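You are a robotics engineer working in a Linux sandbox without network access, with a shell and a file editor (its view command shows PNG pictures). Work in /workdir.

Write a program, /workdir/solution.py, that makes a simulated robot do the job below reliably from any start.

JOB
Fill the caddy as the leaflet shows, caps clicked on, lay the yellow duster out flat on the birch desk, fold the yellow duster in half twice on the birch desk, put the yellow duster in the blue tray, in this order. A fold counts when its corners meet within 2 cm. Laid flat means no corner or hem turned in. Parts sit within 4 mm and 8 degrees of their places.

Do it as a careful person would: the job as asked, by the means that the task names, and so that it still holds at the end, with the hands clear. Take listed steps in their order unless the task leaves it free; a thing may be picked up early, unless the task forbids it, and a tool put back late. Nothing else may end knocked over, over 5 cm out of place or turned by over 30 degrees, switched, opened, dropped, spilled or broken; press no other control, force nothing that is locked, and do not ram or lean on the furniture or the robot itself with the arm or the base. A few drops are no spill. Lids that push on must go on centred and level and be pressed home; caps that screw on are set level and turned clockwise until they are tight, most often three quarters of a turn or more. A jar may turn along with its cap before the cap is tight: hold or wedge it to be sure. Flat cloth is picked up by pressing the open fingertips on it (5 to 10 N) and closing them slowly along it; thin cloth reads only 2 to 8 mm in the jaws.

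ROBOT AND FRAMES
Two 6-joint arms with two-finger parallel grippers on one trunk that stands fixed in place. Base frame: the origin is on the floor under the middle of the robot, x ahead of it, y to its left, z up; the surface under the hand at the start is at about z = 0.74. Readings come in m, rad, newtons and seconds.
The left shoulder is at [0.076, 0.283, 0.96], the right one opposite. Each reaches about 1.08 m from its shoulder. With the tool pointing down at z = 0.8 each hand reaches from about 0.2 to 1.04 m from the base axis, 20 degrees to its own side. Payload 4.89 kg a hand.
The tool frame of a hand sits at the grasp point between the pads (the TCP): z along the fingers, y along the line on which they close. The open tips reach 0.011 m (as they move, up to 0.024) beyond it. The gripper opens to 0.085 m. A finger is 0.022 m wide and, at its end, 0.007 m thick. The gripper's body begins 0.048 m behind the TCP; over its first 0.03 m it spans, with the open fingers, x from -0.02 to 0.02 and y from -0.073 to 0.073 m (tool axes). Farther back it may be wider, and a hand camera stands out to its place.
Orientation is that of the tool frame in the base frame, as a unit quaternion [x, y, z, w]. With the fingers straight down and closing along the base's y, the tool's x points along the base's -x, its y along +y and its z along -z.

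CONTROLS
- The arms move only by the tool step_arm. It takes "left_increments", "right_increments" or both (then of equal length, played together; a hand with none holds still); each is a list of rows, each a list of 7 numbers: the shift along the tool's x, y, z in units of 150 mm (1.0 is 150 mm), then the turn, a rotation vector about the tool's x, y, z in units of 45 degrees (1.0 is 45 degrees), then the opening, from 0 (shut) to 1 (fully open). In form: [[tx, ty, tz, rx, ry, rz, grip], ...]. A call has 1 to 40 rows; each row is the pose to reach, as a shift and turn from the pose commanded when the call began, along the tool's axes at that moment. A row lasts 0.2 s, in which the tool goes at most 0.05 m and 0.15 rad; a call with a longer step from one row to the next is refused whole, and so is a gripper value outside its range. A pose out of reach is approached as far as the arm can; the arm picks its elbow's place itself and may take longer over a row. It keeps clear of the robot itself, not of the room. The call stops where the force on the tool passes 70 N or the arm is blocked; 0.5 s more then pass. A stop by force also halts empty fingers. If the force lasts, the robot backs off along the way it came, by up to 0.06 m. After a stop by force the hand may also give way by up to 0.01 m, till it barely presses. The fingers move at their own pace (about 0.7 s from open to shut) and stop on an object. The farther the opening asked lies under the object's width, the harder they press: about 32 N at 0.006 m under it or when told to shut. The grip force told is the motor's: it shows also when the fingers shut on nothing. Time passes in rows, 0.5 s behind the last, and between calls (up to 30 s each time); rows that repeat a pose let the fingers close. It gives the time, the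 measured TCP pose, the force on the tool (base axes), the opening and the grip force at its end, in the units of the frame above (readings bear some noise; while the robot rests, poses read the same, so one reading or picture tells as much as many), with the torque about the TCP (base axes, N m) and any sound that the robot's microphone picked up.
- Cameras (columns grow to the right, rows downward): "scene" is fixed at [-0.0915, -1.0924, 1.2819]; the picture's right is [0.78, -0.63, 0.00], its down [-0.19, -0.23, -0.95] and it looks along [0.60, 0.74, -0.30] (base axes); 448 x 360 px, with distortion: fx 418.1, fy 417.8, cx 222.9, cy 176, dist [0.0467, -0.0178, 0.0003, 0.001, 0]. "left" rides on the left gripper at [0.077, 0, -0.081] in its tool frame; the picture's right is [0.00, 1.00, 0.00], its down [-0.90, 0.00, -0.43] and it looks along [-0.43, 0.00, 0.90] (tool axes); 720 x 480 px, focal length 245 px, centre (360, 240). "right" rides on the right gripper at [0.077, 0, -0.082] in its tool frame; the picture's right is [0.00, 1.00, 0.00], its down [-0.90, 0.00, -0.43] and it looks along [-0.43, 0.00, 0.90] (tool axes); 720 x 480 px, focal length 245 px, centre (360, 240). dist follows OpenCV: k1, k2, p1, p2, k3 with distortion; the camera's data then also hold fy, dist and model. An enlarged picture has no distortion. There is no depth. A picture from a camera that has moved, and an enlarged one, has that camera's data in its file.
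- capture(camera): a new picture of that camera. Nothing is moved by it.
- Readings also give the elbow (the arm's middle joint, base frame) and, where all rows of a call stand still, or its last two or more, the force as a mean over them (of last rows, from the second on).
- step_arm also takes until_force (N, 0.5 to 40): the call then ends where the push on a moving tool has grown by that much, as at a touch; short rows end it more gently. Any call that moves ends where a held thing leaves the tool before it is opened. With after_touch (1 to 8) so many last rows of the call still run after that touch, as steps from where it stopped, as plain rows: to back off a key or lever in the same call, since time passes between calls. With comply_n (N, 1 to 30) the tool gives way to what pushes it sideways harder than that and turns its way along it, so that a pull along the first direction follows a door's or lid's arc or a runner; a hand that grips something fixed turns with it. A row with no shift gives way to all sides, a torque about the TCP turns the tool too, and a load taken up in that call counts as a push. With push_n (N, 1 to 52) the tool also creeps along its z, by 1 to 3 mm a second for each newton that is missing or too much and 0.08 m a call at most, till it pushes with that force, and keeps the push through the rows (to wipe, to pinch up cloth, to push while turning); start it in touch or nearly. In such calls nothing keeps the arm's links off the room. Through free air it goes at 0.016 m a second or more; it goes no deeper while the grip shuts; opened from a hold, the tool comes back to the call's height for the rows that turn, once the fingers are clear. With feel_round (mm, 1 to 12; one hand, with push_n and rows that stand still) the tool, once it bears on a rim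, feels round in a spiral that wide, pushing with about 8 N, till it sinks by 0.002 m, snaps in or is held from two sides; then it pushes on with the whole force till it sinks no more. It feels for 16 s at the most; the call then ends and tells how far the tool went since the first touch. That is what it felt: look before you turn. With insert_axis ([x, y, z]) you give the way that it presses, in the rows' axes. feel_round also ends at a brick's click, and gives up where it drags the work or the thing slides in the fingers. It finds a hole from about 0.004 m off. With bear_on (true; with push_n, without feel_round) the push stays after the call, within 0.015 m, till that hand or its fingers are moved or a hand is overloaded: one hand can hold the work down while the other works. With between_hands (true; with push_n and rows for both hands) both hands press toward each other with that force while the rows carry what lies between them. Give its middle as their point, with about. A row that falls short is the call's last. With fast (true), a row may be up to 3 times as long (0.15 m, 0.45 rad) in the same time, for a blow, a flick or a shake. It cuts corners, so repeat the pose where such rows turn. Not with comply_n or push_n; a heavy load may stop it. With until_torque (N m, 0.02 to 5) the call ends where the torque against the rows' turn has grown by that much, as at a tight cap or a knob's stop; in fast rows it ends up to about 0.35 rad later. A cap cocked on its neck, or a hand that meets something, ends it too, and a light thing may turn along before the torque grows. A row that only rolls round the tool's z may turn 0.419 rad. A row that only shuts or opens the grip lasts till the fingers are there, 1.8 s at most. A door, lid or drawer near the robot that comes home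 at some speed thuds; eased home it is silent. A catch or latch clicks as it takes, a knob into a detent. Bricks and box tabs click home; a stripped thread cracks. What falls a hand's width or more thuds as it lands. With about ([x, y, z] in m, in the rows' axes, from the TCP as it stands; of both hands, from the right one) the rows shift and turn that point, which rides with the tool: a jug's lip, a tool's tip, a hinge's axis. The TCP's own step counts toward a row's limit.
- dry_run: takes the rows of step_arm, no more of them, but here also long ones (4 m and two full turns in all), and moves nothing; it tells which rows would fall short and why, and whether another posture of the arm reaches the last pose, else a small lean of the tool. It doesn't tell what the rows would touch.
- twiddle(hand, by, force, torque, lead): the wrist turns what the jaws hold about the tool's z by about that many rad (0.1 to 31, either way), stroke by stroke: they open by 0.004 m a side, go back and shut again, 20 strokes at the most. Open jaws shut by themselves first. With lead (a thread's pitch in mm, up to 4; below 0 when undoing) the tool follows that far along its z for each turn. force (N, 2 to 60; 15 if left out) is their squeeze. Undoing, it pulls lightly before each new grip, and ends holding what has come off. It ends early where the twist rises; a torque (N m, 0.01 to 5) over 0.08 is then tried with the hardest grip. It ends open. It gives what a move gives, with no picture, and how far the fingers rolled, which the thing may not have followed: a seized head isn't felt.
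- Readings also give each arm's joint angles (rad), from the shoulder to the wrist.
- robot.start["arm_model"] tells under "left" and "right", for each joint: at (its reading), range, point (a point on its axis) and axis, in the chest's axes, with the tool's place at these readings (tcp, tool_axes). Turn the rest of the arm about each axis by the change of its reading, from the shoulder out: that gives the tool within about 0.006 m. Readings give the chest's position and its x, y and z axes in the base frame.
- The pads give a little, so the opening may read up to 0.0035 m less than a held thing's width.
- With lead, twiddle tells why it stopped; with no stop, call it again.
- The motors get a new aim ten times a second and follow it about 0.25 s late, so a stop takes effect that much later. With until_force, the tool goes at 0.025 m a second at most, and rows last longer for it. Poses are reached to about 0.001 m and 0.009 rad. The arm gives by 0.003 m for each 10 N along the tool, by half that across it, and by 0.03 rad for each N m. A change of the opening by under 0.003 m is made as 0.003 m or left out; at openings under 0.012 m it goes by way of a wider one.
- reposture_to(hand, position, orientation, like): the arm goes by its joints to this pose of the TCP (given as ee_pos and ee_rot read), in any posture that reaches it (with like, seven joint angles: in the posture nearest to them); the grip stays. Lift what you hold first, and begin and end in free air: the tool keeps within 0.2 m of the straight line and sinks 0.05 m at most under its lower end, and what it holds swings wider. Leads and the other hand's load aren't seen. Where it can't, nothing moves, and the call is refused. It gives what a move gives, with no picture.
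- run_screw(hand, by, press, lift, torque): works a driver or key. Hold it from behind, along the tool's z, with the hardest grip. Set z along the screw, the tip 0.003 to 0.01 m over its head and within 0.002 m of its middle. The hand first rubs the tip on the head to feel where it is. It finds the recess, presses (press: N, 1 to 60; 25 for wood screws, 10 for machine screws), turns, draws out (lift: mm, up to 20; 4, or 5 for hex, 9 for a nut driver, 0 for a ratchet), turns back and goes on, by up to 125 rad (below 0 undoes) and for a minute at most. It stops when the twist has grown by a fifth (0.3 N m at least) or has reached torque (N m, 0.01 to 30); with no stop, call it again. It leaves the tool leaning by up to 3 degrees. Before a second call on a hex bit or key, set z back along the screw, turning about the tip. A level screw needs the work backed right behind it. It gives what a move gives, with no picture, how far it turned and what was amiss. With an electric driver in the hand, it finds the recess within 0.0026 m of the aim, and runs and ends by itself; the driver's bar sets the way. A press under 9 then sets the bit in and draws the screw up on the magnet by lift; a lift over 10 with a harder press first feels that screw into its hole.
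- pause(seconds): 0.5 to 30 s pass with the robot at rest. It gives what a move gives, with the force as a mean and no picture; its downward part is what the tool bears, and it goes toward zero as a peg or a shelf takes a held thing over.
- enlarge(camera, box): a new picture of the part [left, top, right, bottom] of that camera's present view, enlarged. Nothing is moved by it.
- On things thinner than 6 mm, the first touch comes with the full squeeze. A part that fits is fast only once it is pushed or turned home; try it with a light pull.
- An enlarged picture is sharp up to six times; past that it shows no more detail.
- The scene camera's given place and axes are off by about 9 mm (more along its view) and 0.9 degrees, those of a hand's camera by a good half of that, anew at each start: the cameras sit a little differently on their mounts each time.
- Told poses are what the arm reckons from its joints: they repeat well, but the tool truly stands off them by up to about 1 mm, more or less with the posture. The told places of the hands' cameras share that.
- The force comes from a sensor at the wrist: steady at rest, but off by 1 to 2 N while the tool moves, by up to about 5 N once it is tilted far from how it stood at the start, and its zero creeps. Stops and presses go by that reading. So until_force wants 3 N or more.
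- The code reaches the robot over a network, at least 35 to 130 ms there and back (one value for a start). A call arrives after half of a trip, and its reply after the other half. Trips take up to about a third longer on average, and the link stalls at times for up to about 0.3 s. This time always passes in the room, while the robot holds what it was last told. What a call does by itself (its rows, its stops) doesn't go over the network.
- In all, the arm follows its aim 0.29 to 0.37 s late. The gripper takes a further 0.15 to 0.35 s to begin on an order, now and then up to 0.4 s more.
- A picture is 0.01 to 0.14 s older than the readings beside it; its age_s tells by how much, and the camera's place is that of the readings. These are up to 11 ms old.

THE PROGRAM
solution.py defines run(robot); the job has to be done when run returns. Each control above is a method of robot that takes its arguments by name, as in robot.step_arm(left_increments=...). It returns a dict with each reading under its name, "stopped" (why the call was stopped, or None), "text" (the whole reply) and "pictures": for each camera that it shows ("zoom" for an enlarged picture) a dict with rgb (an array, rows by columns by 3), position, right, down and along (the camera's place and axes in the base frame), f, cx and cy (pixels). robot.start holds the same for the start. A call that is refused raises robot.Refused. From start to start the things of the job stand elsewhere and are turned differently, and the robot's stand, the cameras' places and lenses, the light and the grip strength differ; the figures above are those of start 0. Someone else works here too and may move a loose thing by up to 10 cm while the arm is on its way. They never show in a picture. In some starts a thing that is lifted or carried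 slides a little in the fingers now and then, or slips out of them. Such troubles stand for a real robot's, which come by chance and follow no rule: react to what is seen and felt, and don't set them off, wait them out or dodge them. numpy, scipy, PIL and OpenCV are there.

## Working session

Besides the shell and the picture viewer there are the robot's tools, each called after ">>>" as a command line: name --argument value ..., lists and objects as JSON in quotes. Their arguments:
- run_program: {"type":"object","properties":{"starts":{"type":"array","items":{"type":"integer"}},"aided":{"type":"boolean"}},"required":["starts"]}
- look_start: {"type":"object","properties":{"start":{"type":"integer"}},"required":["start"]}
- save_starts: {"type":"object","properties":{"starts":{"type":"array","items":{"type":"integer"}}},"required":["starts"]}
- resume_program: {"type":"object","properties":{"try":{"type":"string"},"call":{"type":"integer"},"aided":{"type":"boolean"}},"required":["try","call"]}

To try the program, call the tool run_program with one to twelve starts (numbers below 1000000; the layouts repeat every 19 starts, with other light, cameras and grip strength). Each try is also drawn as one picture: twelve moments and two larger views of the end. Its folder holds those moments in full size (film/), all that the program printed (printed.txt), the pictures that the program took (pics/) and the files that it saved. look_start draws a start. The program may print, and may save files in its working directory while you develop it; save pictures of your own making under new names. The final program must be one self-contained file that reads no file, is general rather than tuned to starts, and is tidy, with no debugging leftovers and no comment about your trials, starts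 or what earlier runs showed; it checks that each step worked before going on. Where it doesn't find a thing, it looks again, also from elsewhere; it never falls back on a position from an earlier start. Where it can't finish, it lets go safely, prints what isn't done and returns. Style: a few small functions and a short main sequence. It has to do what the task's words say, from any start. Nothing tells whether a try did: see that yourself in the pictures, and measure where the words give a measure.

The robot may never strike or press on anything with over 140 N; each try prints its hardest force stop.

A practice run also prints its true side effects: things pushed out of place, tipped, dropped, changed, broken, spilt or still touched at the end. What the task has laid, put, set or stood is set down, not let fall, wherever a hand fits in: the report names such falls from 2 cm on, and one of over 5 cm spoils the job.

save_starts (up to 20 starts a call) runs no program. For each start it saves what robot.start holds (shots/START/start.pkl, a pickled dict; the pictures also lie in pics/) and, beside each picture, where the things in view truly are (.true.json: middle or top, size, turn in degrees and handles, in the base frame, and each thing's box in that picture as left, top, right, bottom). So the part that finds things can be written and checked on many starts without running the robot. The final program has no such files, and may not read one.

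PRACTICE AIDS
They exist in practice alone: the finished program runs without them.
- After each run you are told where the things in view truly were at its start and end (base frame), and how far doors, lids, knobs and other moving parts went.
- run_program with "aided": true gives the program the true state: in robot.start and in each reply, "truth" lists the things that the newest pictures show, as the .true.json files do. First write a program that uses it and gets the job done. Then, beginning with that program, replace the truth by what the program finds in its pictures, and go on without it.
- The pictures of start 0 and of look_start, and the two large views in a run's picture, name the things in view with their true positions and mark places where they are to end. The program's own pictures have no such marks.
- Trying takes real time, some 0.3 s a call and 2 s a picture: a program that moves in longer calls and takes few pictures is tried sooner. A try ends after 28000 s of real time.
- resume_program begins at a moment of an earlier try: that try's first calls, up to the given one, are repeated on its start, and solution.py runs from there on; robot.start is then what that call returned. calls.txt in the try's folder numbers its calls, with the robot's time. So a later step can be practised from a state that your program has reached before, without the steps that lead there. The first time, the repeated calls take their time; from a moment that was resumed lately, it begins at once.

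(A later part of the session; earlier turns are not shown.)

>>> run_program --starts '[16,18,19,20,21,22,23,24,25,32,34,36]' --aided true

```text
start 16: the program ran to its end; ended at 790 s after 351 calls; force stops 0; side effects: none; picture: runs/039_start16/film.png
truly, at the start (base frame, m): cleaning caddy middle [0.799, 0.459, 0.757], turned 72.0 degrees; mister bottle middle [0.667, 0.418, 0.799], turned -95.0 degrees; swab tube middle [0.575, 0.449, 0.786], turned -28.0 degrees; dusting brush middle [0.647, 0.362, 0.802], turned -90.0 degrees; air blower middle [0.522, 0.272, 0.805], turned -118.0 degrees; mister cap middle [0.484, 0.41, 0.753], turned 91.0 degrees; tube cap middle [0.608, 0.372, 0.757], turned -70.0 degrees; yellow duster middle [0.73, 0.032, 0.758], its own corners [[0.686, 0.008, 0.744], [0.634, 0.087, 0.754], [0.852, 0.083, 0.742], [0.784, -0.061, 0.741]], 24% lying open; birch desk top [0.849, 0.037, 0.74], turned 90.0 degrees; blue tray top [0.715, -0.394, 0.744], turned -88.0 degrees; bottle board middle [0.599, 0.362, 0.754], turned -90.0 degrees; blue tray middle [0.715, -0.394, 0.754], turned -88.0 degrees; caddy leaflet middle [1.049, 0.341, 0.873], turned -87.0 degrees
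truly, at the end (base frame, m): cleaning caddy middle [0.8, 0.459, 0.757], turned 72.0 degrees; mister bottle middle [0.78, 0.395, 0.798], turned 136.0 degrees; swab tube middle [0.796, 0.445, 0.785], turned -137.0 degrees; dusting brush middle [0.807, 0.484, 0.801], turned 160.0 degrees; air blower middle [0.821, 0.525, 0.804], turned 134.0 degrees; mister cap middle [0.78, 0.395, 0.841], turned 64.0 degrees; tube cap middle [0.796, 0.445, 0.828], turned 180.0 degrees; yellow duster middle [0.711, -0.4, 0.749], its own corners [[0.814, -0.474, 0.751], [0.807, -0.455, 0.747], [0.804, -0.471, 0.749], [0.795, -0.479, 0.753]], 26% lying open; birch desk top [0.849, 0.037, 0.74], turned 90.0 degrees; blue tray top [0.715, -0.394, 0.744], turned -88.0 degrees
Done.

start 18: the program ran to its end; ended at 901 s after 402 calls; force stops 0; side effects: none; picture: runs/039_start18/film.png
truly, at the start (base frame, m): cleaning caddy middle [0.736, 0.378, 0.757], turned -98.0 degrees; mister bottle middle [0.614, 0.319, 0.799], turned -9.0 degrees; swab tube middle [0.651, 0.471, 0.753], turned 97.0 degrees; dusting brush middle [0.581, 0.364, 0.802], turned -82.0 degrees; air blower middle [0.466, 0.255, 0.805], turned -129.0 degrees; mister cap middle [0.539, 0.434, 0.76], turned -11.0 degrees; tube cap middle [0.486, 0.351, 0.757], turned -82.0 degrees; yellow duster middle [0.714, 0.064, 0.759], its own corners [[0.673, 0.043, 0.741], [0.617, 0.11, 0.747], [0.783, 0.079, 0.75], [0.816, -0.033, 0.741]], 21% lying open; birch desk top [0.799, 0.037, 0.74], turned 90.0 degrees; blue tray top [0.646, -0.368, 0.744], turned -88.0 degrees; blue tray middle [0.646, -0.368, 0.754], turned -88.0 degrees; bottle board middle [0.534, 0.358, 0.754], turned -82.0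 degrees
truly, at the end (base frame, m): cleaning caddy middle [0.736, 0.378, 0.757], turned -98.0 degrees; mister bottle middle [0.746, 0.443, 0.798], turned 80.0 degrees; swab tube middle [0.739, 0.392, 0.785], turned 136.0 degrees; dusting brush middle [0.733, 0.351, 0.801], turned -2.0 degrees; air blower middle [0.726, 0.31, 0.804], turned -49.0 degrees; mister cap middle [0.746, 0.443, 0.841], turned 73.0 degrees; tube cap middle [0.739, 0.392, 0.828], turned 1.0 degrees; yellow duster middle [0.553, -0.005, 0.741], its own corners [[0.721, 0.168, 0.745], [0.377, 0.161, 0.729], [0.385, -0.183, 0.734], [0.732, -0.176, 0.742]], 98% lying open; birch desk top [0.799, 0.037, 0.74], turned 90.0 degrees; blue tray top [0.646, -0.368, 0.744], turned -88.0 degrees; blue tray middle [0.646, -0.368, 0.754], turned -88.0 degrees
The duster doesn't lie as it should; it is laid out again.
The duster doesn't lie as it should; it is laid out again.
Not done: putting the duster away (the duster couldn't be laid flat).

start 19: the program ran to its end; ended at 865 s after 384 calls; force stops 0; side effects: none; picture: runs/039_start19/film.png
truly, at the start (base frame, m): cleaning caddy middle [0.747, 0.487, 0.757], turned -83.0 degrees; mister bottle middle [0.485, 0.463, 0.799], turned -169.0 degrees; swab tube middle [0.562, 0.533, 0.786], turned -172.0 degrees; dusting brush middle [0.597, 0.462, 0.802], turned -90.0 degrees; air blower middle [0.691, 0.528, 0.784], turned 111.0 degrees; mister cap middle [0.477, 0.529, 0.76], turned -55.0 degrees; tube cap middle [0.458, 0.399, 0.755], turned -103.0 degrees; yellow duster middle [0.721, 0.159, 0.758], its own corners [[0.677, 0.141, 0.741], [0.635, 0.211, 0.764], [0.811, 0.152, 0.744], [0.834, 0.077, 0.742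]], 21% lying open; birch desk top [0.799, 0.137, 0.74], turned 90.0 degrees; blue tray top [0.586, -0.22, 0.744], turned -91.0 degrees; bottle board middle [0.549, 0.462, 0.754], turned -90.0 degrees; blue tray middle [0.586, -0.22, 0.754], turned -91.0 degrees
truly, at the end (base frame, m): cleaning caddy middle [0.747, 0.487, 0.757], turned -83.0 degrees; mister bottle middle [0.738, 0.552, 0.798], turned -69.0 degrees; swab tube middle [0.744, 0.502, 0.785], turned -73.0 degrees; dusting brush middle [0.749, 0.462, 0.801], turned 10.0 degrees; air blower middle [0.755, 0.418, 0.804], turned -141.0 degrees; mister cap middle [0.738, 0.552, 0.841], turned 41.0 degrees; tube cap middle [0.744, 0.502, 0.828], turned -5.0 degrees; yellow duster middle [0.584, -0.219, 0.749], its own corners [[0.67, -0.291, 0.759], [0.662, -0.298, 0.754], [0.676, -0.311, 0.745], [0.664, -0.286, 0.752]], 26% lying open; birch desk top [0.799, 0.137, 0.74], turned 90.0 degrees; blue tray top [0.586, -0.22, 0.744], turned -91.0 degrees
Done.

start 20: the program ran to its end; ended at 872 s after 389 calls; force stops 0; side effects: none; picture: runs/039_start20/film.png
truly, at the start (base frame, m): cleaning caddy middle [0.796, 0.475, 0.757], turned -72.0 degrees; mister bottle middle [0.634, 0.56, 0.799], turned 68.0 degrees; swab tube middle [0.689, 0.523, 0.786], turned -56.0 degrees; dusting brush middle [0.657, 0.469, 0.802], turned -92.0 degrees; air blower middle [0.537, 0.572, 0.805], turned -168.0 degrees; mister cap middle [0.675, 0.427, 0.76], turned -66.0 degrees; tube cap middle [0.573, 0.367, 0.756], turned -76.0 degrees; yellow duster middle [0.79, 0.14, 0.76], its own corners [[0.753, 0.118, 0.741], [0.69, 0.188, 0.755], [0.887, 0.141, 0.741], [0.888, 0.072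, 0.741]], 24% lying open; birch desk top [0.849, 0.137, 0.74], turned 90.0 degrees; blue tray top [0.68, -0.245, 0.744], turned -88.0 degrees; bottle board middle [0.609, 0.471, 0.754], turned -92.0 degrees; blue tray middle [0.68, -0.245, 0.754], turned -88.0 degrees; caddy leaflet middle [1.049, 0.422, 0.873], turned -89.0 degrees
truly, at the end (base frame, m): cleaning caddy middle [0.796, 0.475, 0.757], turned -72.0 degrees; mister bottle middle [0.775, 0.538, 0.798], turned 178.0 degrees; swab tube middle [0.79, 0.489, 0.785], turned 44.0 degrees; dusting brush middle [0.804, 0.451, 0.801], turned 18.0 degrees; air blower middle [0.818, 0.41, 0.804], turned -57.0 degrees; mister cap middle [0.775, 0.538, 0.841], turned -36.0 degrees; tube cap middle [0.79, 0.489, 0.828], turned -57.0 degrees; yellow duster middle [0.68, -0.25, 0.749], its own corners [[0.768, -0.328, 0.754], [0.756, -0.313, 0.747], [0.772, -0.322, 0.751], [0.767, -0.331, 0.753]], 26% lying open; birch desk top [0.849, 0.137, 0.74], turned 90.0 degrees; blue tray top [0.68, -0.245, 0.744], turned -88.0 degrees
Done.

start 21: the program ran to its end; ended at 1109 s after 526 calls; force stops 0; side effects: none; picture: runs/039_start21/film.png
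truly, at the start (base frame, m): cleaning caddy middle [0.714, 0.375, 0.757], turned -91.0 degrees; mister bottle middle [0.553, 0.541, 0.759], turned 3.0 degrees; swab tube middle [0.559, 0.375, 0.786], turned -78.0 degrees; dusting brush middle [0.597, 0.362, 0.802], turned -90.0 degrees; air blower middle [0.505, 0.296, 0.805], turned -90.0 degrees; mister cap middle [0.488, 0.411, 0.76], turned -157.0 degrees; tube cap middle [0.468, 0.359, 0.757], turned -62.0 degrees; yellow duster middle [0.645, 0.056, 0.758], its own corners [[0.603, -0.001, 0.741], [0.56, 0.108, 0.757], [0.754, 0.064, 0.741], [0.728, -0.02, 0.741]], 21% lying open; birch desk top [0.799, 0.037, 0.74], turned 90.0 degrees; blue tray top [0.658, -0.371, 0.744], turned -119.0 degrees; bottle board middle [0.549, 0.362, 0.754], turned -90.0 degrees; blue tray middle [0.658, -0.371, 0.754], turned -119.0 degrees
truly, at the end (base frame, m): cleaning caddy middle [0.714, 0.375, 0.757], turned -91.0 degrees; mister bottle middle [0.714, 0.442, 0.798], turned -65.0 degrees; swab tube middle [0.715, 0.39, 0.785], turned 12.0 degrees; dusting brush middle [0.712, 0.35, 0.801], turned 0.0 degrees; air blower middle [0.713, 0.307, 0.804], turned 0.0 degrees; mister cap middle [0.714, 0.442, 0.841], turned -65.0 degrees; tube cap middle [0.715, 0.39, 0.828], turned 38.0 degrees; yellow duster middle [0.55, 0.011, 0.74], its own corners [[0.723, -0.172, 0.741], [0.383, -0.159, 0.716], [0.377, 0.19, 0.746], [0.73, 0.184, 0.744]], 97% lying open; birch desk top [0.799, 0.037, 0.74], turned 90.0 degrees; blue tray top [0.658, -0.371, 0.744], turned -119.0 degrees; blue tray middle [0.658, -0.371, 0.754], turned -119.0 degrees
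The duster doesn't lie as it should; it is laid out again.
The duster doesn't lie as it should; it is laid out again.
The duster doesn't lie as it should; it is laid out again.
The duster doesn't lie as it should; it is laid out again.
Not done: putting the duster away (the duster couldn't be laid flat).

start 22: the program ran to its end; ended at 926 s after 414 calls; force stops 0; side effects: none; picture: runs/039_start22/film.png
truly, at the start (base frame, m): cleaning caddy middle [0.741, 0.479, 0.757], turned -107.0 degrees; mister bottle middle [0.449, 0.586, 0.759], turned 180.0 degrees; swab tube middle [0.597, 0.491, 0.786], turned 134.0 degrees; dusting brush middle [0.592, 0.41, 0.802], turned -91.0 degrees; air blower middle [0.462, 0.315, 0.805], turned 16.0 degrees; mister cap middle [0.52, 0.437, 0.76], turned 81.0 degrees; tube cap middle [0.467, 0.408, 0.757], turned -17.0 degrees; yellow duster middle [0.657, 0.102, 0.759], its own corners [[0.612, 0.067, 0.741], [0.572, 0.148, 0.774], [0.739, 0.082, 0.741], [0.706, 0.006, 0.747]], 22% lying open; birch desk top [0.799, 0.087, 0.74], turned 90.0 degrees; blue tray top [0.652, -0.296, 0.744], turned -69.0 degrees; blue tray middle [0.652, -0.296, 0.754], turned -69.0 degrees; bottle board middle [0.544, 0.411, 0.754], turned -91.0 degrees; caddy leaflet middle [0.995, 0.391, 0.873], turned -87.0 degrees
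truly, at the end (base frame, m): cleaning caddy middle [0.741, 0.479, 0.757], turned -107.0 degrees; mister bottle middle [0.761, 0.542, 0.798], turned -148.0 degrees; swab tube middle [0.746, 0.492, 0.785], turned -156.0 degrees; dusting brush middle [0.734, 0.454, 0.801], turned -21.0 degrees; air blower middle [0.722, 0.412, 0.804], turned 86.0 degrees; mister cap middle [0.761, 0.542, 0.841], turned 151.0 degrees; tube cap middle [0.746, 0.492, 0.828], turned 42.0 degrees; yellow duster middle [0.639, 0.057, 0.742], its own corners [[0.818, -0.115, 0.741], [0.474, -0.114, 0.741], [0.456, 0.231, 0.742], [0.805, 0.234, 0.743]], 96% lying open; birch desk top [0.799, 0.087, 0.74], turned 90.0 degrees; blue tray top [0.652, -0.296, 0.744], turned -69.0 degrees; blue tray middle [0.652, -0.296, 0.754], turned -69.0 degrees
The duster doesn't lie as it should; it is laid out again.
Not done: putting the duster away (the duster couldn't be laid flat).

start 23: the program ran to its end; ended at 907 s after 399 calls; force stops 0; side effects: none; picture: runs/039_start23/film.png
truly, at the start (base frame, m): cleaning caddy middle [0.754, 0.46, 0.757], turned -87.0 degrees; mister bottle middle [0.582, 0.513, 0.799], turned -31.0 degrees; swab tube middle [0.525, 0.44, 0.786], turned 86.0 degrees; dusting brush middle [0.596, 0.413, 0.802], turned -93.0 degrees; air blower middle [0.502, 0.327, 0.805], turned 85.0 degrees; mister cap middle [0.451, 0.425, 0.757], turned 98.0 degrees; tube cap middle [0.51, 0.524, 0.755], turned 24.0 degrees; yellow duster middle [0.727, 0.098, 0.76], its own corners [[0.671, 0.087, 0.741], [0.625, 0.164, 0.754], [0.813, 0.073, 0.742], [0.78, 0.01, 0.744]], 23% lying open; birch desk top [0.799, 0.087, 0.74], turned 90.0 degrees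; blue tray top [0.598, -0.281, 0.744], turned -97.0 degrees; bottle board middle [0.548, 0.416, 0.754], turned -93.0 degrees; blue tray middle [0.598, -0.281, 0.754], turned -97.0 degrees
truly, at the end (base frame, m): cleaning caddy middle [0.754, 0.46, 0.757], turned -87.0 degrees; mister bottle middle [0.75, 0.525, 0.798], turned 59.0 degrees; swab tube middle [0.754, 0.473, 0.785], turned 176.0 degrees; dusting brush middle [0.755, 0.434, 0.801], turned -3.0 degrees; air blower middle [0.757, 0.39, 0.804], turned 175.0 degrees; mister cap middle [0.75, 0.525, 0.841], turned -172.0 degrees; tube cap middle [0.754, 0.473, 0.828], turned 36.0 degrees; yellow duster middle [0.631, 0.061, 0.745], its own corners [[0.695, 0.163, 0.744], [0.448, 0.144, 0.742], [0.456, -0.072, 0.747], [0.806, -0.098, 0.743]], 79% lying open; birch desk top [0.799, 0.087, 0.74], turned 90.0 degrees; blue tray top [0.598, -0.281, 0.744], turned -97.0 degrees; blue tray middle [0.598, -0.281, 0.754], turned -97.0 degrees
The duster doesn't lie as it should; it is laid out again.
The duster doesn't lie as it should; it is laid out again.
Not done: putting the duster away (the duster couldn't be laid flat).

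start 24: the program ran to its end; ended at 659 s after 298 calls; force stops 0; side effects: none; picture: runs/039_start24/film.png
truly, at the start (base frame, m): cleaning caddy middle [0.732, 0.457, 0.757], turned -76.0 degrees; mister bottle middle [0.69, 0.358, 0.773], turned 84.0 degrees; swab tube middle [0.544, 0.493, 0.786], turned 141.0 degrees; dusting brush middle [0.591, 0.414, 0.802], turned -90.0 degrees; air blower middle [0.56, 0.24, 0.763], turned -173.0 degrees; mister cap middle [0.452, 0.513, 0.757], turned -88.0 degrees; tube cap middle [0.484, 0.444, 0.757], turned 83.0 degrees; yellow duster middle [0.704, 0.097, 0.758], its own corners [[0.645, 0.079, 0.743], [0.601, 0.154, 0.75], [0.784, 0.167, 0.741], [0.769, 0.007, 0.742]], 25% lying open; birch desk top [0.799, 0.087, 0.74], turned 90.0 degrees; blue tray top [0.563, -0.268, 0.744], turned -97.0 degrees; blue tray middle [0.563, -0.268, 0.754], turned -97.0 degrees; bottle board middle [0.543, 0.414, 0.754], turned -90.0 degrees
truly, at the end (base frame, m): cleaning caddy middle [0.732, 0.457, 0.757], turned -76.0 degrees; mister bottle middle [0.716, 0.521, 0.798], turned 172.0 degrees; swab tube middle [0.728, 0.471, 0.785], turned -119.0 degrees; dusting brush middle [0.591, 0.414, 0.802], turned -90.0 degrees; air blower middle [0.56, 0.24, 0.763], turned -173.0 degrees; mister cap middle [0.579, 0.56, 0.753], turned -4.0 degrees; tube cap middle [0.484, 0.444, 0.757], turned 83.0 degrees; yellow duster middle [0.704, 0.097, 0.758], its own corners [[0.645, 0.079, 0.743], [0.601, 0.154, 0.75], [0.784, 0.167, 0.741], [0.769, 0.007, 0.742]], 25% lying open; birch desk top [0.799, 0.087, 0.74], turned 90.0 degrees; blue tray top [0.563, -0.268, 0.744], turned -97.0 degrees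; bottle board middle [0.543, 0.414, 0.754], turned -90.0 degrees; blue tray middle [0.563, -0.268, 0.754], turned -97.0 degrees
Not done: filling the caddy and putting the duster away (the caddy couldn't be filled).

start 25: the program ran to its end; ended at 911 s after 408 calls; force stops 0; side effects: none; picture: runs/039_start25/film.png
truly, at the start (base frame, m): cleaning caddy middle [0.758, 0.46, 0.757], turned 112.0 degrees; mister bottle middle [0.703, 0.37, 0.759], turned 88.0 degrees; swab tube middle [0.553, 0.512, 0.754], turned -173.0 degrees; dusting brush middle [0.597, 0.362, 0.802], turned -90.0 degrees; air blower middle [0.474, 0.311, 0.805], turned -14.0 degrees; mister cap middle [0.53, 0.446, 0.76], turned -17.0 degrees; tube cap middle [0.481, 0.375, 0.757], turned -70.0 degrees; yellow duster middle [0.724, 0.045, 0.76], its own corners [[0.675, 0.017, 0.741], [0.638, 0.107, 0.756], [0.791, 0.02, 0.741], [0.815, -0.056, 0.741]], 22% lying open; blue tray top [0.559, -0.325, 0.744], turned -89.0 degrees; bottle board middle [0.549, 0.362, 0.754], turned -90.0 degrees; blue tray middle [0.559, -0.325, 0.754], turned -89.0 degrees
truly, at the end (base frame, m): cleaning caddy middle [0.758, 0.46, 0.757], turned 112.0 degrees; mister bottle middle [0.783, 0.398, 0.798], turned 53.0 degrees; swab tube middle [0.763, 0.447, 0.785], turned -134.0 degrees; dusting brush middle [0.748, 0.485, 0.801], turned -164.0 degrees; air blower middle [0.733, 0.525, 0.804], turned -83.0 degrees; mister cap middle [0.783, 0.398, 0.841], turned -87.0 degrees; tube cap middle [0.763, 0.447, 0.828], turned 170.0 degrees; yellow duster middle [0.637, 0.012, 0.742], its own corners [[0.809, -0.16, 0.743], [0.486, -0.144, 0.756], [0.455, 0.182,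 0.744], [0.808, 0.193, 0.747]], 98% lying open; birch desk top [0.799, 0.037, 0.74], turned 90.0 degrees; blue tray top [0.559, -0.325, 0.744], turned -89.0 degrees; blue tray middle [0.559, -0.325, 0.754], turned -89.0 degrees
The duster doesn't lie as it should; it is laid out again.
Not done: putting the duster away (the duster couldn't be laid flat).

start 32: the program ran to its end; ended at 910 s after 384 calls; force stops 0; side effects: none; picture: runs/039_start32/film.png
truly, at the start (base frame, m): cleaning caddy middle [0.732, 0.481, 0.757], turned 58.0 degrees; mister bottle middle [0.587, 0.346, 0.799], turned -88.0 degrees; swab tube middle [0.593, 0.453, 0.786], turned 33.0 degrees; dusting brush middle [0.585, 0.412, 0.802], turned -88.0 degrees; air blower middle [0.495, 0.343, 0.805], turned -88.0 degrees; mister cap middle [0.457, 0.49, 0.76], turned 128.0 degrees; tube cap middle [0.518, 0.499, 0.757], turned 64.0 degrees; yellow duster middle [0.688, 0.093, 0.756], its own corners [[0.637, 0.069, 0.741], [0.58, 0.132, 0.758], [0.792, 0.097, 0.741], [0.753, 0.004, 0.751]], 28% lying open; birch desk top [0.799, 0.087, 0.74], turned 90.0 degrees; blue tray top [0.629, -0.307, 0.744], turned -107.0 degrees; blue tray middle [0.629, -0.307, 0.754], turned -107.0 degrees; bottle board middle [0.537, 0.41, 0.754], turned -88.0 degrees
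truly, at the end (base frame, m): cleaning caddy middle [0.732, 0.481, 0.757], turned 58.0 degrees; mister bottle middle [0.695, 0.425, 0.798], turned -177.0 degrees; swab tube middle [0.722, 0.468, 0.785], turned -131.0 degrees; dusting brush middle [0.746, 0.503, 0.801], turned 152.0 degrees; air blower middle [0.768, 0.54, 0.804], turned 152.0 degrees; mister cap middle [0.695, 0.425, 0.841], turned 9.0 degrees; tube cap middle [0.722, 0.468, 0.828], turned -52.0 degrees; yellow duster middle [0.615, 0.104, 0.746], its own corners [[0.783, -0.034, 0.741], [0.546, 0.079, 0.745], [0.442, 0.264, 0.741], [0.777, 0.253, 0.741]], 70% lying open; birch desk top [0.799, 0.087, 0.74], turned 90.0 degrees; blue tray top [0.629, -0.307, 0.744], turned -107.0 degrees; blue tray middle [0.629, -0.307, 0.754], turned -107.0 degrees
Not done: putting the duster away (the duster couldn't be laid flat).

start 34: the program ran to its end; ended at 937 s after 430 calls; force stops 0; side effects: none; picture: runs/039_start34/film.png
truly, at the start (base frame, m): cleaning caddy middle [0.736, 0.446, 0.757], turned 54.0 degrees; mister bottle middle [0.705, 0.307, 0.758], turned -92.0 degrees; swab tube middle [0.529, 0.411, 0.786], turned 111.0 degrees; dusting brush middle [0.597, 0.362, 0.802], turned -90.0 degrees; air blower middle [0.48, 0.183, 0.763], turned 173.0 degrees; mister cap middle [0.516, 0.471, 0.757], turned 172.0 degrees; tube cap middle [0.456, 0.347, 0.755], turned 154.0 degrees; yellow duster middle [0.657, 0.053, 0.76], its own corners [[0.61, 0.038, 0.742], [0.579, 0.115, 0.757], [0.76, 0.044, 0.741], [0.72, -0.059, 0.742]], 22% lying open; birch desk top [0.799, 0.037, 0.74], turned 90.0 degrees; blue tray top [0.562, -0.341, 0.744], turned -89.0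 degrees; bottle board middle [0.549, 0.362, 0.754], turned -90.0 degrees; caddy leaflet middle [1.057, 0.274, 0.873], turned -82.0 degrees; blue tray middle [0.562, -0.341, 0.754], turned -89.0 degrees
truly, at the end (base frame, m): cleaning caddy middle [0.736, 0.446, 0.757], turned 54.0 degrees; mister bottle middle [0.697, 0.394, 0.798], turned 172.0 degrees; swab tube middle [0.729, 0.436, 0.785], turned -19.0 degrees; dusting brush middle [0.752, 0.467, 0.801], turned 140.0 degrees; air blower middle [0.779, 0.503, 0.804], turned 91.0 degrees; mister cap middle [0.697, 0.394, 0.841], turned 40.0 degrees; tube cap middle [0.729, 0.436, 0.828], turned 21.0 degrees; yellow duster middle [0.549, 0.016, 0.74], its own corners [[0.718, 0.201, 0.741], [0.729, -0.149, 0.749], [0.381, -0.16, 0.732], [0.397, 0.184, 0.712]], 96% lying open; birch desk top [0.799, 0.037, 0.74], turned 90.0 degrees; blue tray top [0.562, -0.341, 0.744], turned -89.0 degrees; blue tray middle [0.562, -0.341, 0.754], turned -89.0 degrees
The duster doesn't lie as it should; it is laid out again.
The duster doesn't lie as it should; it is laid out again.
The duster doesn't lie as it should; it is laid out again.
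Not done: putting the duster away (the duster couldn't be laid flat).

start 36: the program ran to its end; ended at 946 s after 437 calls; force stops 0; side effects: none; picture: runs/039_start36/film.png
truly, at the start (base frame, m): cleaning caddy middle [0.708, 0.496, 0.757], turned 96.0 degrees; mister bottle middle [0.597, 0.346, 0.799], turned -90.0 degrees; swab tube middle [0.556, 0.496, 0.786], turned 115.0 degrees; dusting brush middle [0.597, 0.412, 0.802], turned -90.0 degrees; air blower middle [0.505, 0.346, 0.805], turned -90.0 degrees; mister cap middle [0.453, 0.525, 0.753], turned 47.0 degrees; tube cap middle [0.453, 0.452, 0.754], turned -175.0 degrees; yellow duster middle [0.708, 0.087, 0.758], its own corners [[0.66, 0.072, 0.741], [0.613, 0.136, 0.758], [0.806, 0.084, 0.741], [0.806, 0.011, 0.742]], 24% lying open; birch desk top [0.799, 0.087, 0.74], turned 90.0 degrees; blue tray top [0.639, -0.334, 0.744], turned -91.0 degrees; bottle board middle [0.549, 0.412, 0.754], turned -90.0 degrees; blue tray middle [0.639, -0.334, 0.754], turned -91.0 degrees; caddy leaflet middle [1.004, 0.405, 0.873], turned -79.0 degrees
truly, at the end (base frame, m): cleaning caddy middle [0.708, 0.496, 0.757], turned 96.0 degrees; mister bottle middle [0.714, 0.431, 0.798], turned -139.0 degrees; swab tube middle [0.708, 0.482, 0.785], turned 36.0 degrees; dusting brush middle [0.706, 0.523, 0.801], turned -170.0 degrees; air blower middle [0.701, 0.566, 0.804], turned -162.0 degrees; mister cap middle [0.714, 0.431, 0.841], turned 87.0 degrees; tube cap middle [0.708, 0.482, 0.828], turned -26.0 degrees; yellow duster middle [0.556, 0.046, 0.742], its own corners [[0.381, -0.13, 0.738], [0.725, -0.123, 0.752], [0.734, 0.224, 0.744], [0.387, 0.215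, 0.73]], 98% lying open; birch desk top [0.799, 0.087, 0.74], turned 90.0 degrees; blue tray top [0.639, -0.334, 0.744], turned -91.0 degrees; blue tray middle [0.639, -0.334, 0.754], turned -91.0 degrees
The duster doesn't lie as it should; it is laid out again.
Not done: putting the duster away (the duster couldn't be laid flat).
```

```bash
cd /workdir; for d in runs/039_start*; do echo "== $d $(grep FILLED $d/log.txt | cut -d' ' -f3): $(grep -E '^(LOOK|  pair|RUMPLED|LEAN left)' $d/log.txt | awk '/^LOOK/{gsub(/[(,]/,"",$7); printf "%s ", $7} /^  pair/{printf "[%s] ", $3} /^RUMP/{printf "RUMPLED "} /^LEAN/{printf "F "}' | cut -c1-430)"; done; for s in 18 21 22 23 25 34 36; do echo == $s; awk '/^LEAN left/{n++} n==1{print} n==2{exit}' runs/039_start$s/log.txt | cut -c1-250 | head -9; done
```

```text
== runs/039_start16 410.8: 0.24 [trail] 0.4 [side] 0.28 [side] 0.31 [any] 0.76 [hem] 0.9 [hem] 0.99 0.99 0.98 F 0.49 0.5 0.5 F 0.26 0.26 0.26 
== runs/039_start18 427.0: 0.21 [trail] 0.32 [side] 0.46 [part] 0.68 [hem] 0.68 [hem] 0.96 [hem] 0.98 0.98 0.98 F 0.98 F 0.98 F 0.98 F 0.98 F 0.98 F RUMPLED 0.98 [hem] 0.98 0.98 0.98 0.98 F 0.98 F 0.98 F 0.98 F 0.98 F RUMPLED 0.98 
== runs/039_start19 379.1: 0.21 [trail] 0.32 [any] 0.44 [part] 0.73 [part] 0.88 [rot] 0.95 [hem] 0.98 [hem] 1.0 [hem] 0.99 [hem] 0.95 [rot] 0.96 [hem] 0.97 0.97 0.97 F 0.5 0.5 0.5 F 0.25 0.26 0.26 
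== runs/039_start20 316.5: 0.24 [trail] 0.36 [side] 0.47 [side] 0.46 [any] 0.48 [part] 0.63 [rot] 0.64 [hem] 0.98 [part] 0.96 [hem] 0.96 [rot] 0.91 [part] 0.75 [hem] 0.97 0.97 0.98 F 0.5 0.49 0.5 F 0.26 0.26 0.26 
== runs/039_start21 358.2: 0.21 [trail] 0.31 [side] 0.42 [part] 0.72 [rot] 0.75 [hem] 0.95 [hem] 0.98 [hem] 0.98 0.98 0.98 0.98 F 0.98 F 0.98 F 0.98 F 0.98 F RUMPLED 0.98 [hem] 0.97 [hem] 0.99 0.99 0.99 0.99 F 0.99 F 0.99 F 0.99 F 0.99 F RUMPLED 0.99 [hem] 1.0 1.0 0.98 F 0.98 F 0.98 F 0.98 F 0.98 F 0.98 F RUMPLED 0.98 0.98 0.98 F 0.98 F 0.98 F 0.97 F 0.97 F 0.97 F RUMPLED 0.97 
== runs/039_start22 362.6: 0.22 [trail] 0.29 [any] 0.45 [rot] 0.45 [part] 0.6 [rot] 0.61 [part] 0.98 0.98 0.97 F 0.97 F 0.97 F 0.97 F 0.5 0.5 0.5 F 0.5 F 0.5 F 0.5 F 0.5 F 0.5 F RUMPLED 0.5 [trail] 0.35 [part] 0.43 [hem] 0.47 [part] 0.72 [rot] 0.73 [hem] 0.96 
== runs/039_start23 328.9: 0.23 [trail] 0.31 [any] 0.5 [part] 0.48 [part] 0.96 [hem] 0.96 [hem] 0.99 0.99 0.98 F 0.98 F 0.98 F 0.98 F 0.98 F 0.98 F RUMPLED 0.98 0.98 0.98 F 0.98 F 0.98 F 0.51 0.5 0.5 F 0.5 F 0.5 F 0.5 F 0.5 F 0.5 F RUMPLED 0.5 [trail] 0.34 [part] 0.35 [part] 0.79 
== runs/039_start24 : 
== runs/039_start25 406.2: 0.22 [trail] 0.37 [side] 0.57 [part] 0.72 [side] 0.69 [part] 0.72 [rot] 0.71 [any] 0.77 [part] 0.9 [hem] 0.97 [hem] 0.97 [hem] 0.99 0.99 0.97 F 0.97 F 0.97 F 0.97 F 0.97 F 0.97 F RUMPLED 0.97 [hem] 0.98 
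== runs/039_start32 337.1: 0.28 [trail] 0.37 [side] 0.31 [trail] 0.19 [trail] 0.23 [side] 0.35 [trail] 0.41 [any] 0.47 [any] 0.38 [rot] 0.38 [part] 0.38 [part] 0.38 [part] 0.38 [trail] 0.42 [trail] 0.3 [any] 0.3 [trail] 0.23 [trail] 0.27 [trail] 0.27 [any] 0.35 [part] 0.7 
== runs/039_start34 426.0: 0.22 [trail] 0.29 [side] 0.66 [hem] 0.95 [rot] 0.96 [hem] 0.98 0.98 0.97 F 0.97 F 0.97 F 0.97 F 0.97 F 0.97 F RUMPLED 0.97 [hem] 1.0 1.0 0.98 F 0.98 F 0.98 F 0.98 F 0.98 F 0.98 F RUMPLED 0.98 0.98 0.95 F 0.96 F 0.96 F 0.96 F 0.96 F 0.96 F RUMPLED 0.96 
== runs/039_start36 479.0: 0.24 [trail] 0.37 [any] 0.34 [trail] 0.31 [any] 0.43 [part] 0.35 [side] 0.5 [part] 0.74 [any] 0.84 [rot] 0.79 [hem] 0.95 [hem] 0.96 [hem] 0.98 0.98 0.98 F 0.98 F 0.98 F 0.98 F 0.98 F 0.98 F RUMPLED 0.98 
== 18
LEAN left 0.75
LEAN right 0.95
  #290 t=639.2 re=1464 l n=11 aim=[0.384, 0.198, 0.817, -1.031, -0.199, 0.191, 0.07] d=[-0.3, -0.7, 0.2] F=[0.0, -0.6, 0.6] op=0.0699 gf=0.0  
  #290 t=639.2 re=1464 r n=11 aim=[0.384, -0.21, 0.817, 1.031, -0.199, -0.191, 0.07] d=[0.3, 0.2, 0.1] F=[-1.6, 1.8, 5.5] op=0.0703 gf=0.1  
  #291 t=644.9 re=1472 l n=35 aim=[0.388, 0.138, 0.777, -1.031, -0.199, 0.191, 0.07] d=[-3.6, 24.7, -33.4] F=[-0.4, 0.1, 0.1] op=0.0699 gf=0.1 ['left hand out of reach, approached as far as the arm can: row 24 (row 24: the arm would meet the rob'] 
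  #291 t=644.9 re=1472 r n=35 aim=[0.388, -0.15, 0.777, 1.031, -0.199, -0.191, 0.07] d=[-4.0, -19.0, -33.3] F=[-2.3, 0.9, 4.5] op=0.0703 gf=0.1 ['left hand out of reach, approached as far as the arm can: row 24 (row 24: the arm would meet the rob'] 
  #292 t=647.2 re=1475 l n=6 aim=[0.372, 0.222, 0.744, -1.032, -0.204, 0.195, 0.05] d=[-0.2, -0.1, 0.1] F=[-0.4, -1.0, 0.2] op=0.0502 gf=0.2  
  #292 t=647.2 re=1475 r n=6 aim=[0.372, -0.229, 0.744, 1.029, -0.197, -0.185, 0.05] d=[0.0, -0.3, -0.1] F=[-2.2, 1.5, 5.1] op=0.0505 gf=0.1  
  #293 t=649.1 re=1477 l n=5 aim=[0.372, 0.222, 0.89, -1.029, -0.205, 0.194, 0.05] d=[0.4, -0.2, -0.4] F=[-0.6, -0.8, -0.2] op=0.0502 gf=0.0  
== 21
LEAN left 0.65
LEAN right 1.05
  #279 t=600.4 re=1407 l n=11 aim=[0.383, 0.222, 0.817, -1.031, -0.199, 0.191, 0.07] d=[-0.3, -1.4, 0.1] F=[2.4, 2.3, -1.7] op=0.0699 gf=0.1  
  #279 t=600.4 re=1407 r n=11 aim=[0.383, -0.19, 0.817, 1.031, -0.199, -0.191, 0.07] d=[-0.8, 0.5, -0.4] F=[0.5, 0.6, 1.4] op=0.0699 gf=0.1  
  #280 t=605.5 re=1414 l n=35 aim=[0.387, 0.162, 0.777, -1.031, -0.199, 0.191, 0.07] d=[-4.1, 27.5, -33.2] F=[2.6, 2.6, -1.5] op=0.0699 gf=0.1 ['right hand out of reach, approached as far as the arm can: row 22 (row 22: the arm would meet the ro'] 
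  #280 t=605.5 re=1414 r n=35 aim=[0.387, -0.13, 0.777, 1.031, -0.199, -0.191, 0.07] d=[-4.5, -33.7, -33.5] F=[-0.2, -0.1, 1.5] op=0.0699 gf=0.2 ['right hand out of reach, approached as far as the arm can: row 22 (row 22: the arm would meet the ro'] 
  #281 t=608.0 re=1417 l n=6 aim=[0.371, 0.25, 0.744, -1.029, -0.199, 0.19, 0.05] d=[0.5, 0.1, -0.2] F=[2.8, 2.0, -2.1] op=0.05 gf=0.1  
  #281 t=608.0 re=1417 r n=6 aim=[0.37, -0.223, 0.743, 1.029, -0.196, -0.187, 0.05] d=[0.2, 0.4, 0.0] F=[0.0, 1.1, 0.9] op=0.05 gf=0.0  
  #282 t=609.2 re=1421 l n=5 aim=[0.371, 0.25, 0.89, -1.03, -0.199, 0.19, 0.05] d=[-0.1, 0.4, -73.3] F=[2.7, 1.8, -1.9] op=0.05 gf=0.1 ['right hand out of reach, approached as far as the arm can: row 3 (row 3: the arm would meet the robo'] 
== 22
LEAN left 0.85
LEAN right 0.95
  #252 t=540.3 re=1198 l n=11 aim=[0.383, 0.28, 0.817, -1.031, -0.199, 0.191, 0.07] d=[-2.2, -0.9, 1.6] F=[-3.3, -1.7, 2.0] op=0.07 gf=0.0  
  #252 t=540.3 re=1198 r n=11 aim=[0.383, -0.128, 0.817, 1.031, -0.199, -0.191, 0.07] d=[0.2, 1.0, 0.7] F=[-4.0, -1.9, 0.4] op=0.07 gf=0.2  
  #253 t=544.1 re=1203 l n=35 aim=[0.387, 0.22, 0.777, -1.031, -0.199, 0.191, 0.07] d=[-3.0, 61.0, -32.8] F=[-3.5, -0.3, 0.9] op=0.07 gf=0.1 ['right hand out of reach, approached as far as the arm can: row 15 (row 15: the arm would meet the ro'] 
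  #253 t=544.1 re=1203 r n=35 aim=[0.387, -0.068, 0.777, 1.031, -0.199, -0.191, 0.07] d=[-3.8, -59.0, -27.7] F=[-3.9, -1.1, 0.6] op=0.07 gf=0.0 ['right hand out of reach, approached as far as the arm can: row 15 (row 15: the arm would meet the ro'] 
  #254 t=545.8 re=1205 l n=6 aim=[0.372, 0.341, 0.744, -1.031, -0.197, 0.185, 0.05] d=[9.5, -48.6, -0.9] F=[-4.2, -1.4, 1.3] op=0.05 gf=0.1 ['right hand out of reach, approached as far as the arm can: row 2 (row 2: the arm would meet the robo'] 
  #254 t=545.8 re=1205 r n=6 aim=[0.372, -0.187, 0.749, 1.031, -0.201, -0.197, 0.05] d=[12.0, 60.0, -0.8] F=[-3.9, -1.7, 0.2] op=0.05 gf=0.1 ['right hand out of reach, approached as far as the arm can: row 2 (row 2: the arm would meet the robo'] 
  #255 t=548.5 re=1208 l n=5 aim=[0.382, 0.293, 0.89, -1.031, -0.197, 0.185, 0.05] d=[0.6, 0.8, 0.3] F=[-3.8, -0.9, 0.8] op=0.05 gf=0.1  
== 23
LEAN left 0.85
LEAN right 0.95
  #242 t=533.5 re=1191 l n=11 aim=[0.384, 0.281, 0.817, -1.031, -0.199, 0.191, 0.07] d=[-0.1, -0.5, -0.4] F=[-1.4, 6.3, -0.1] op=0.0703 gf=0.1  
  #242 t=533.5 re=1191 r n=11 aim=[0.384, -0.133, 0.817, 1.031, -0.199, -0.191, 0.07] d=[0.2, -0.3, -0.8] F=[0.0, -3.9, 0.4] op=0.0703 gf=0.1  
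  #243 t=537.3 re=1196 l n=35 aim=[0.388, 0.221, 0.777, -1.031, -0.199, 0.191, 0.07] d=[-4.2, 59.5, -33.3] F=[-0.9, 6.3, 0.6] op=0.0703 gf=0.2 ['right hand out of reach, approached as far as the arm can: row 15 (row 15: the arm would meet the ro'] 
  #243 t=537.3 re=1196 r n=35 aim=[0.388, -0.073, 0.777, 1.031, -0.199, -0.191, 0.07] d=[-4.8, -60.2, -28.0] F=[0.4, -3.9, 0.3] op=0.0703 gf=0.1 ['right hand out of reach, approached as far as the arm can: row 15 (row 15: the arm would meet the ro'] 
  #244 t=538.8 re=1198 l n=6 aim=[0.376, 0.281, 0.777, -1.031, -0.199, 0.191, 0.05] d=[4.9, 11.3, -33.4] F=[-0.9, 6.2, -0.1] op=0.0504 gf=0.1 ['right hand out of reach, approached as far as the arm can: row 2 (row 2: the arm would meet the robo'] 
  #244 t=538.8 re=1198 r n=6 aim=[0.371, -0.193, 0.749, 1.028, -0.201, -0.194, 0.05] d=[11.9, 60.0, 0.0] F=[0.5, -3.8, 0.4] op=0.0504 gf=0.0 ['right hand out of reach, approached as far as the arm can: row 2 (row 2: the arm would meet the robo'] 
  #245 t=541.4 re=1201 l n=5 aim=[0.376, 0.281, 0.89, -1.031, -0.199, 0.191, 0.05] d=[6.1, 11.6, -33.9] F=[-1.5, 6.5, 0.3] op=0.0504 gf=0.1  
== 25
LEAN left 1.05
LEAN right 1.05
  #344 t=774.7 re=1866 l n=11 aim=[0.383, 0.223, 0.817, -1.031, -0.199, 0.191, 0.07] d=[0.1, 0.5, 0.9] F=[-2.5, 1.0, -2.2] op=0.0705 gf=0.1  
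  #344 t=774.7 re=1866 r n=11 aim=[0.383, -0.184, 0.817, 1.031, -0.199, -0.191, 0.07] d=[-0.2, -0.4, -0.1] F=[-1.7, -1.2, 1.9] op=0.0699 gf=0.1  
  #345 t=779.4 re=1872 l n=35 aim=[0.387, 0.163, 0.777, -1.031, -0.199, 0.191, 0.07] d=[-3.8, 37.7, -33.0] F=[-2.0, 0.8, -2.3] op=0.0705 gf=0.1 ['right hand out of reach, approached as far as the arm can: row 20 (row 20: the arm would meet the ro'] 
  #345 t=779.4 re=1872 r n=35 aim=[0.387, -0.124, 0.777, 1.031, -0.199, -0.191, 0.07] d=[-5.1, -41.5, -33.5] F=[-1.8, -1.0, 2.4] op=0.0699 gf=0.0 ['right hand out of reach, approached as far as the arm can: row 20 (row 20: the arm would meet the ro']
  #346 t=782.0 re=1876 l n=6 aim=[0.371, 0.26, 0.744, -1.026, -0.196, 0.189, 0.05] d=[-0.4, -0.2, 0.0] F=[-2.2, 0.3, -2.5] op=0.0505 gf=0.0  
  #346 t=782.0 re=1876 r n=6 aim=[0.37, -0.226, 0.743, 1.029, -0.198, -0.192, 0.05] d=[0.5, 0.7, -0.3] F=[-2.5, -0.5, 1.3] op=0.0499 gf=0.1  
  #347 t=783.3 re=1878 l n=5 aim=[0.371, 0.26, 0.89, -1.026, -0.2, 0.193, 0.05] d=[-0.6, 0.3, -73.3] F=[-2.6, 0.4, -2.6] op=0.0505 gf=0.0 ['right hand out of reach, approached as far as the arm can: row 3 (row 3: the arm would meet the robo'] 
== 34
LEAN left 0.95
LEAN right 1.05
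  #268 t=583.6 re=1141 l n=11 aim=[0.383, 0.223, 0.817, -1.031, -0.199, 0.191, 0.07] d=[1.5, 0.3, 0.1] F=[-0.5, -0.7, 0.3] op=0.0705 gf=0.0  
  #268 t=583.6 re=1141 r n=11 aim=[0.383, -0.19, 0.817, 1.031, -0.199, -0.191, 0.07] d=[-0.1, -0.2, -0.1] F=[0.0, 1.1, 0.3] op=0.0705 gf=0.0  
  #269 t=588.7 re=1146 l n=35 aim=[0.387, 0.163, 0.777, -1.031, -0.199, 0.191, 0.07] d=[-3.9, 28.3, -33.4] F=[-0.9, -0.2, 0.2] op=0.0705 gf=0.1 ['right hand out of reach, approached as far as the arm can: row 22 (row 22: the arm would meet the ro'] 
  #269 t=588.7 re=1146 r n=35 aim=[0.387, -0.13, 0.777, 1.031, -0.199, -0.191, 0.07] d=[-4.1, -35.0, -33.5] F=[0.3, 1.2, 0.1] op=0.0705 gf=0.0 ['right hand out of reach, approached as far as the arm can: row 22 (row 22: the arm would meet the ro'] 
  #270 t=591.2 re=1149 l n=6 aim=[0.371, 0.251, 0.744, -1.036, -0.197, 0.192, 0.05] d=[-0.1, 0.0, 0.0] F=[-0.6, -0.2, 0.2] op=0.0505 gf=0.1  
  #270 t=591.2 re=1149 r n=6 aim=[0.371, -0.225, 0.743, 1.029, -0.196, -0.187, 0.05] d=[-0.7, -0.1, 0.0] F=[0.5, 1.3, 0.1] op=0.0505 gf=0.1  
  #271 t=592.6 re=1150 l n=5 aim=[0.371, 0.251, 0.89, -1.036, -0.197, 0.191, 0.05] d=[-0.5, -0.9, -73.6] F=[-1.2, -0.6, 0.3] op=0.0505 gf=0.1 ['right hand out of reach, approached as far as the arm can: row 3 (row 3: the arm would meet the robo'] 
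== 36
LEAN left 0.95
LEAN right 0.95
  #389 t=852.7 re=2080 l n=11 aim=[0.382, 0.247, 0.817, -1.031, -0.199, 0.191, 0.07] d=[-1.2, -1.6, 0.2] F=[-0.3, 0.0, -0.7] op=0.07 gf=0.1  
  #389 t=852.7 re=2080 r n=11 aim=[0.382, -0.158, 0.817, 1.031, -0.199, -0.191, 0.07] d=[-0.2, -0.4, 0.1] F=[2.5, 2.1, -0.6] op=0.0704 gf=0.1  
  #390 t=856.3 re=2083 l n=35 aim=[0.386, 0.187, 0.777, -1.031, -0.199, 0.191, 0.07] d=[-3.7, 61.0, -33.4] F=[0.6, -0.4, 0.3] op=0.07 gf=0.1 ['right hand out of reach, approached as far as the arm can: row 15 (row 15: the arm would meet the ro'] 
  #390 t=856.3 re=2083 r n=35 aim=[0.386, -0.098, 0.777, 1.031, -0.199, -0.191, 0.07] d=[-4.4, -60.0, -28.7] F=[1.5, 2.1, -0.5] op=0.0704 gf=0.1 ['right hand out of reach, approached as far as the arm can: row 15 (row 15: the arm would meet the ro'] 
  #391 t=858.6 re=2085 l n=6 aim=[0.371, 0.308, 0.744, -1.031, -0.201, 0.197, 0.05] d=[-0.2, -0.3, 0.5] F=[0.4, -0.3, 0.4] op=0.05 gf=0.1  
  #391 t=858.6 re=2085 r n=6 aim=[0.37, -0.218, 0.748, 1.029, -0.197, -0.19, 0.05] d=[0.3, -0.3, 0.1] F=[1.7, 2.1, -0.6] op=0.0504 gf=0.1  
  #392 t=860.4 re=2087 l n=5 aim=[0.37, 0.308, 0.89, -1.032, -0.202, 0.197, 0.05] d=[0.9, 0.0, -109.5] F=[-0.5, -0.9, -0.5] op=0.05 gf=0.1 ['right hand out of reach, approached as far as the arm can: row 2 (row 2: the arm would meet the robo'] 
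```

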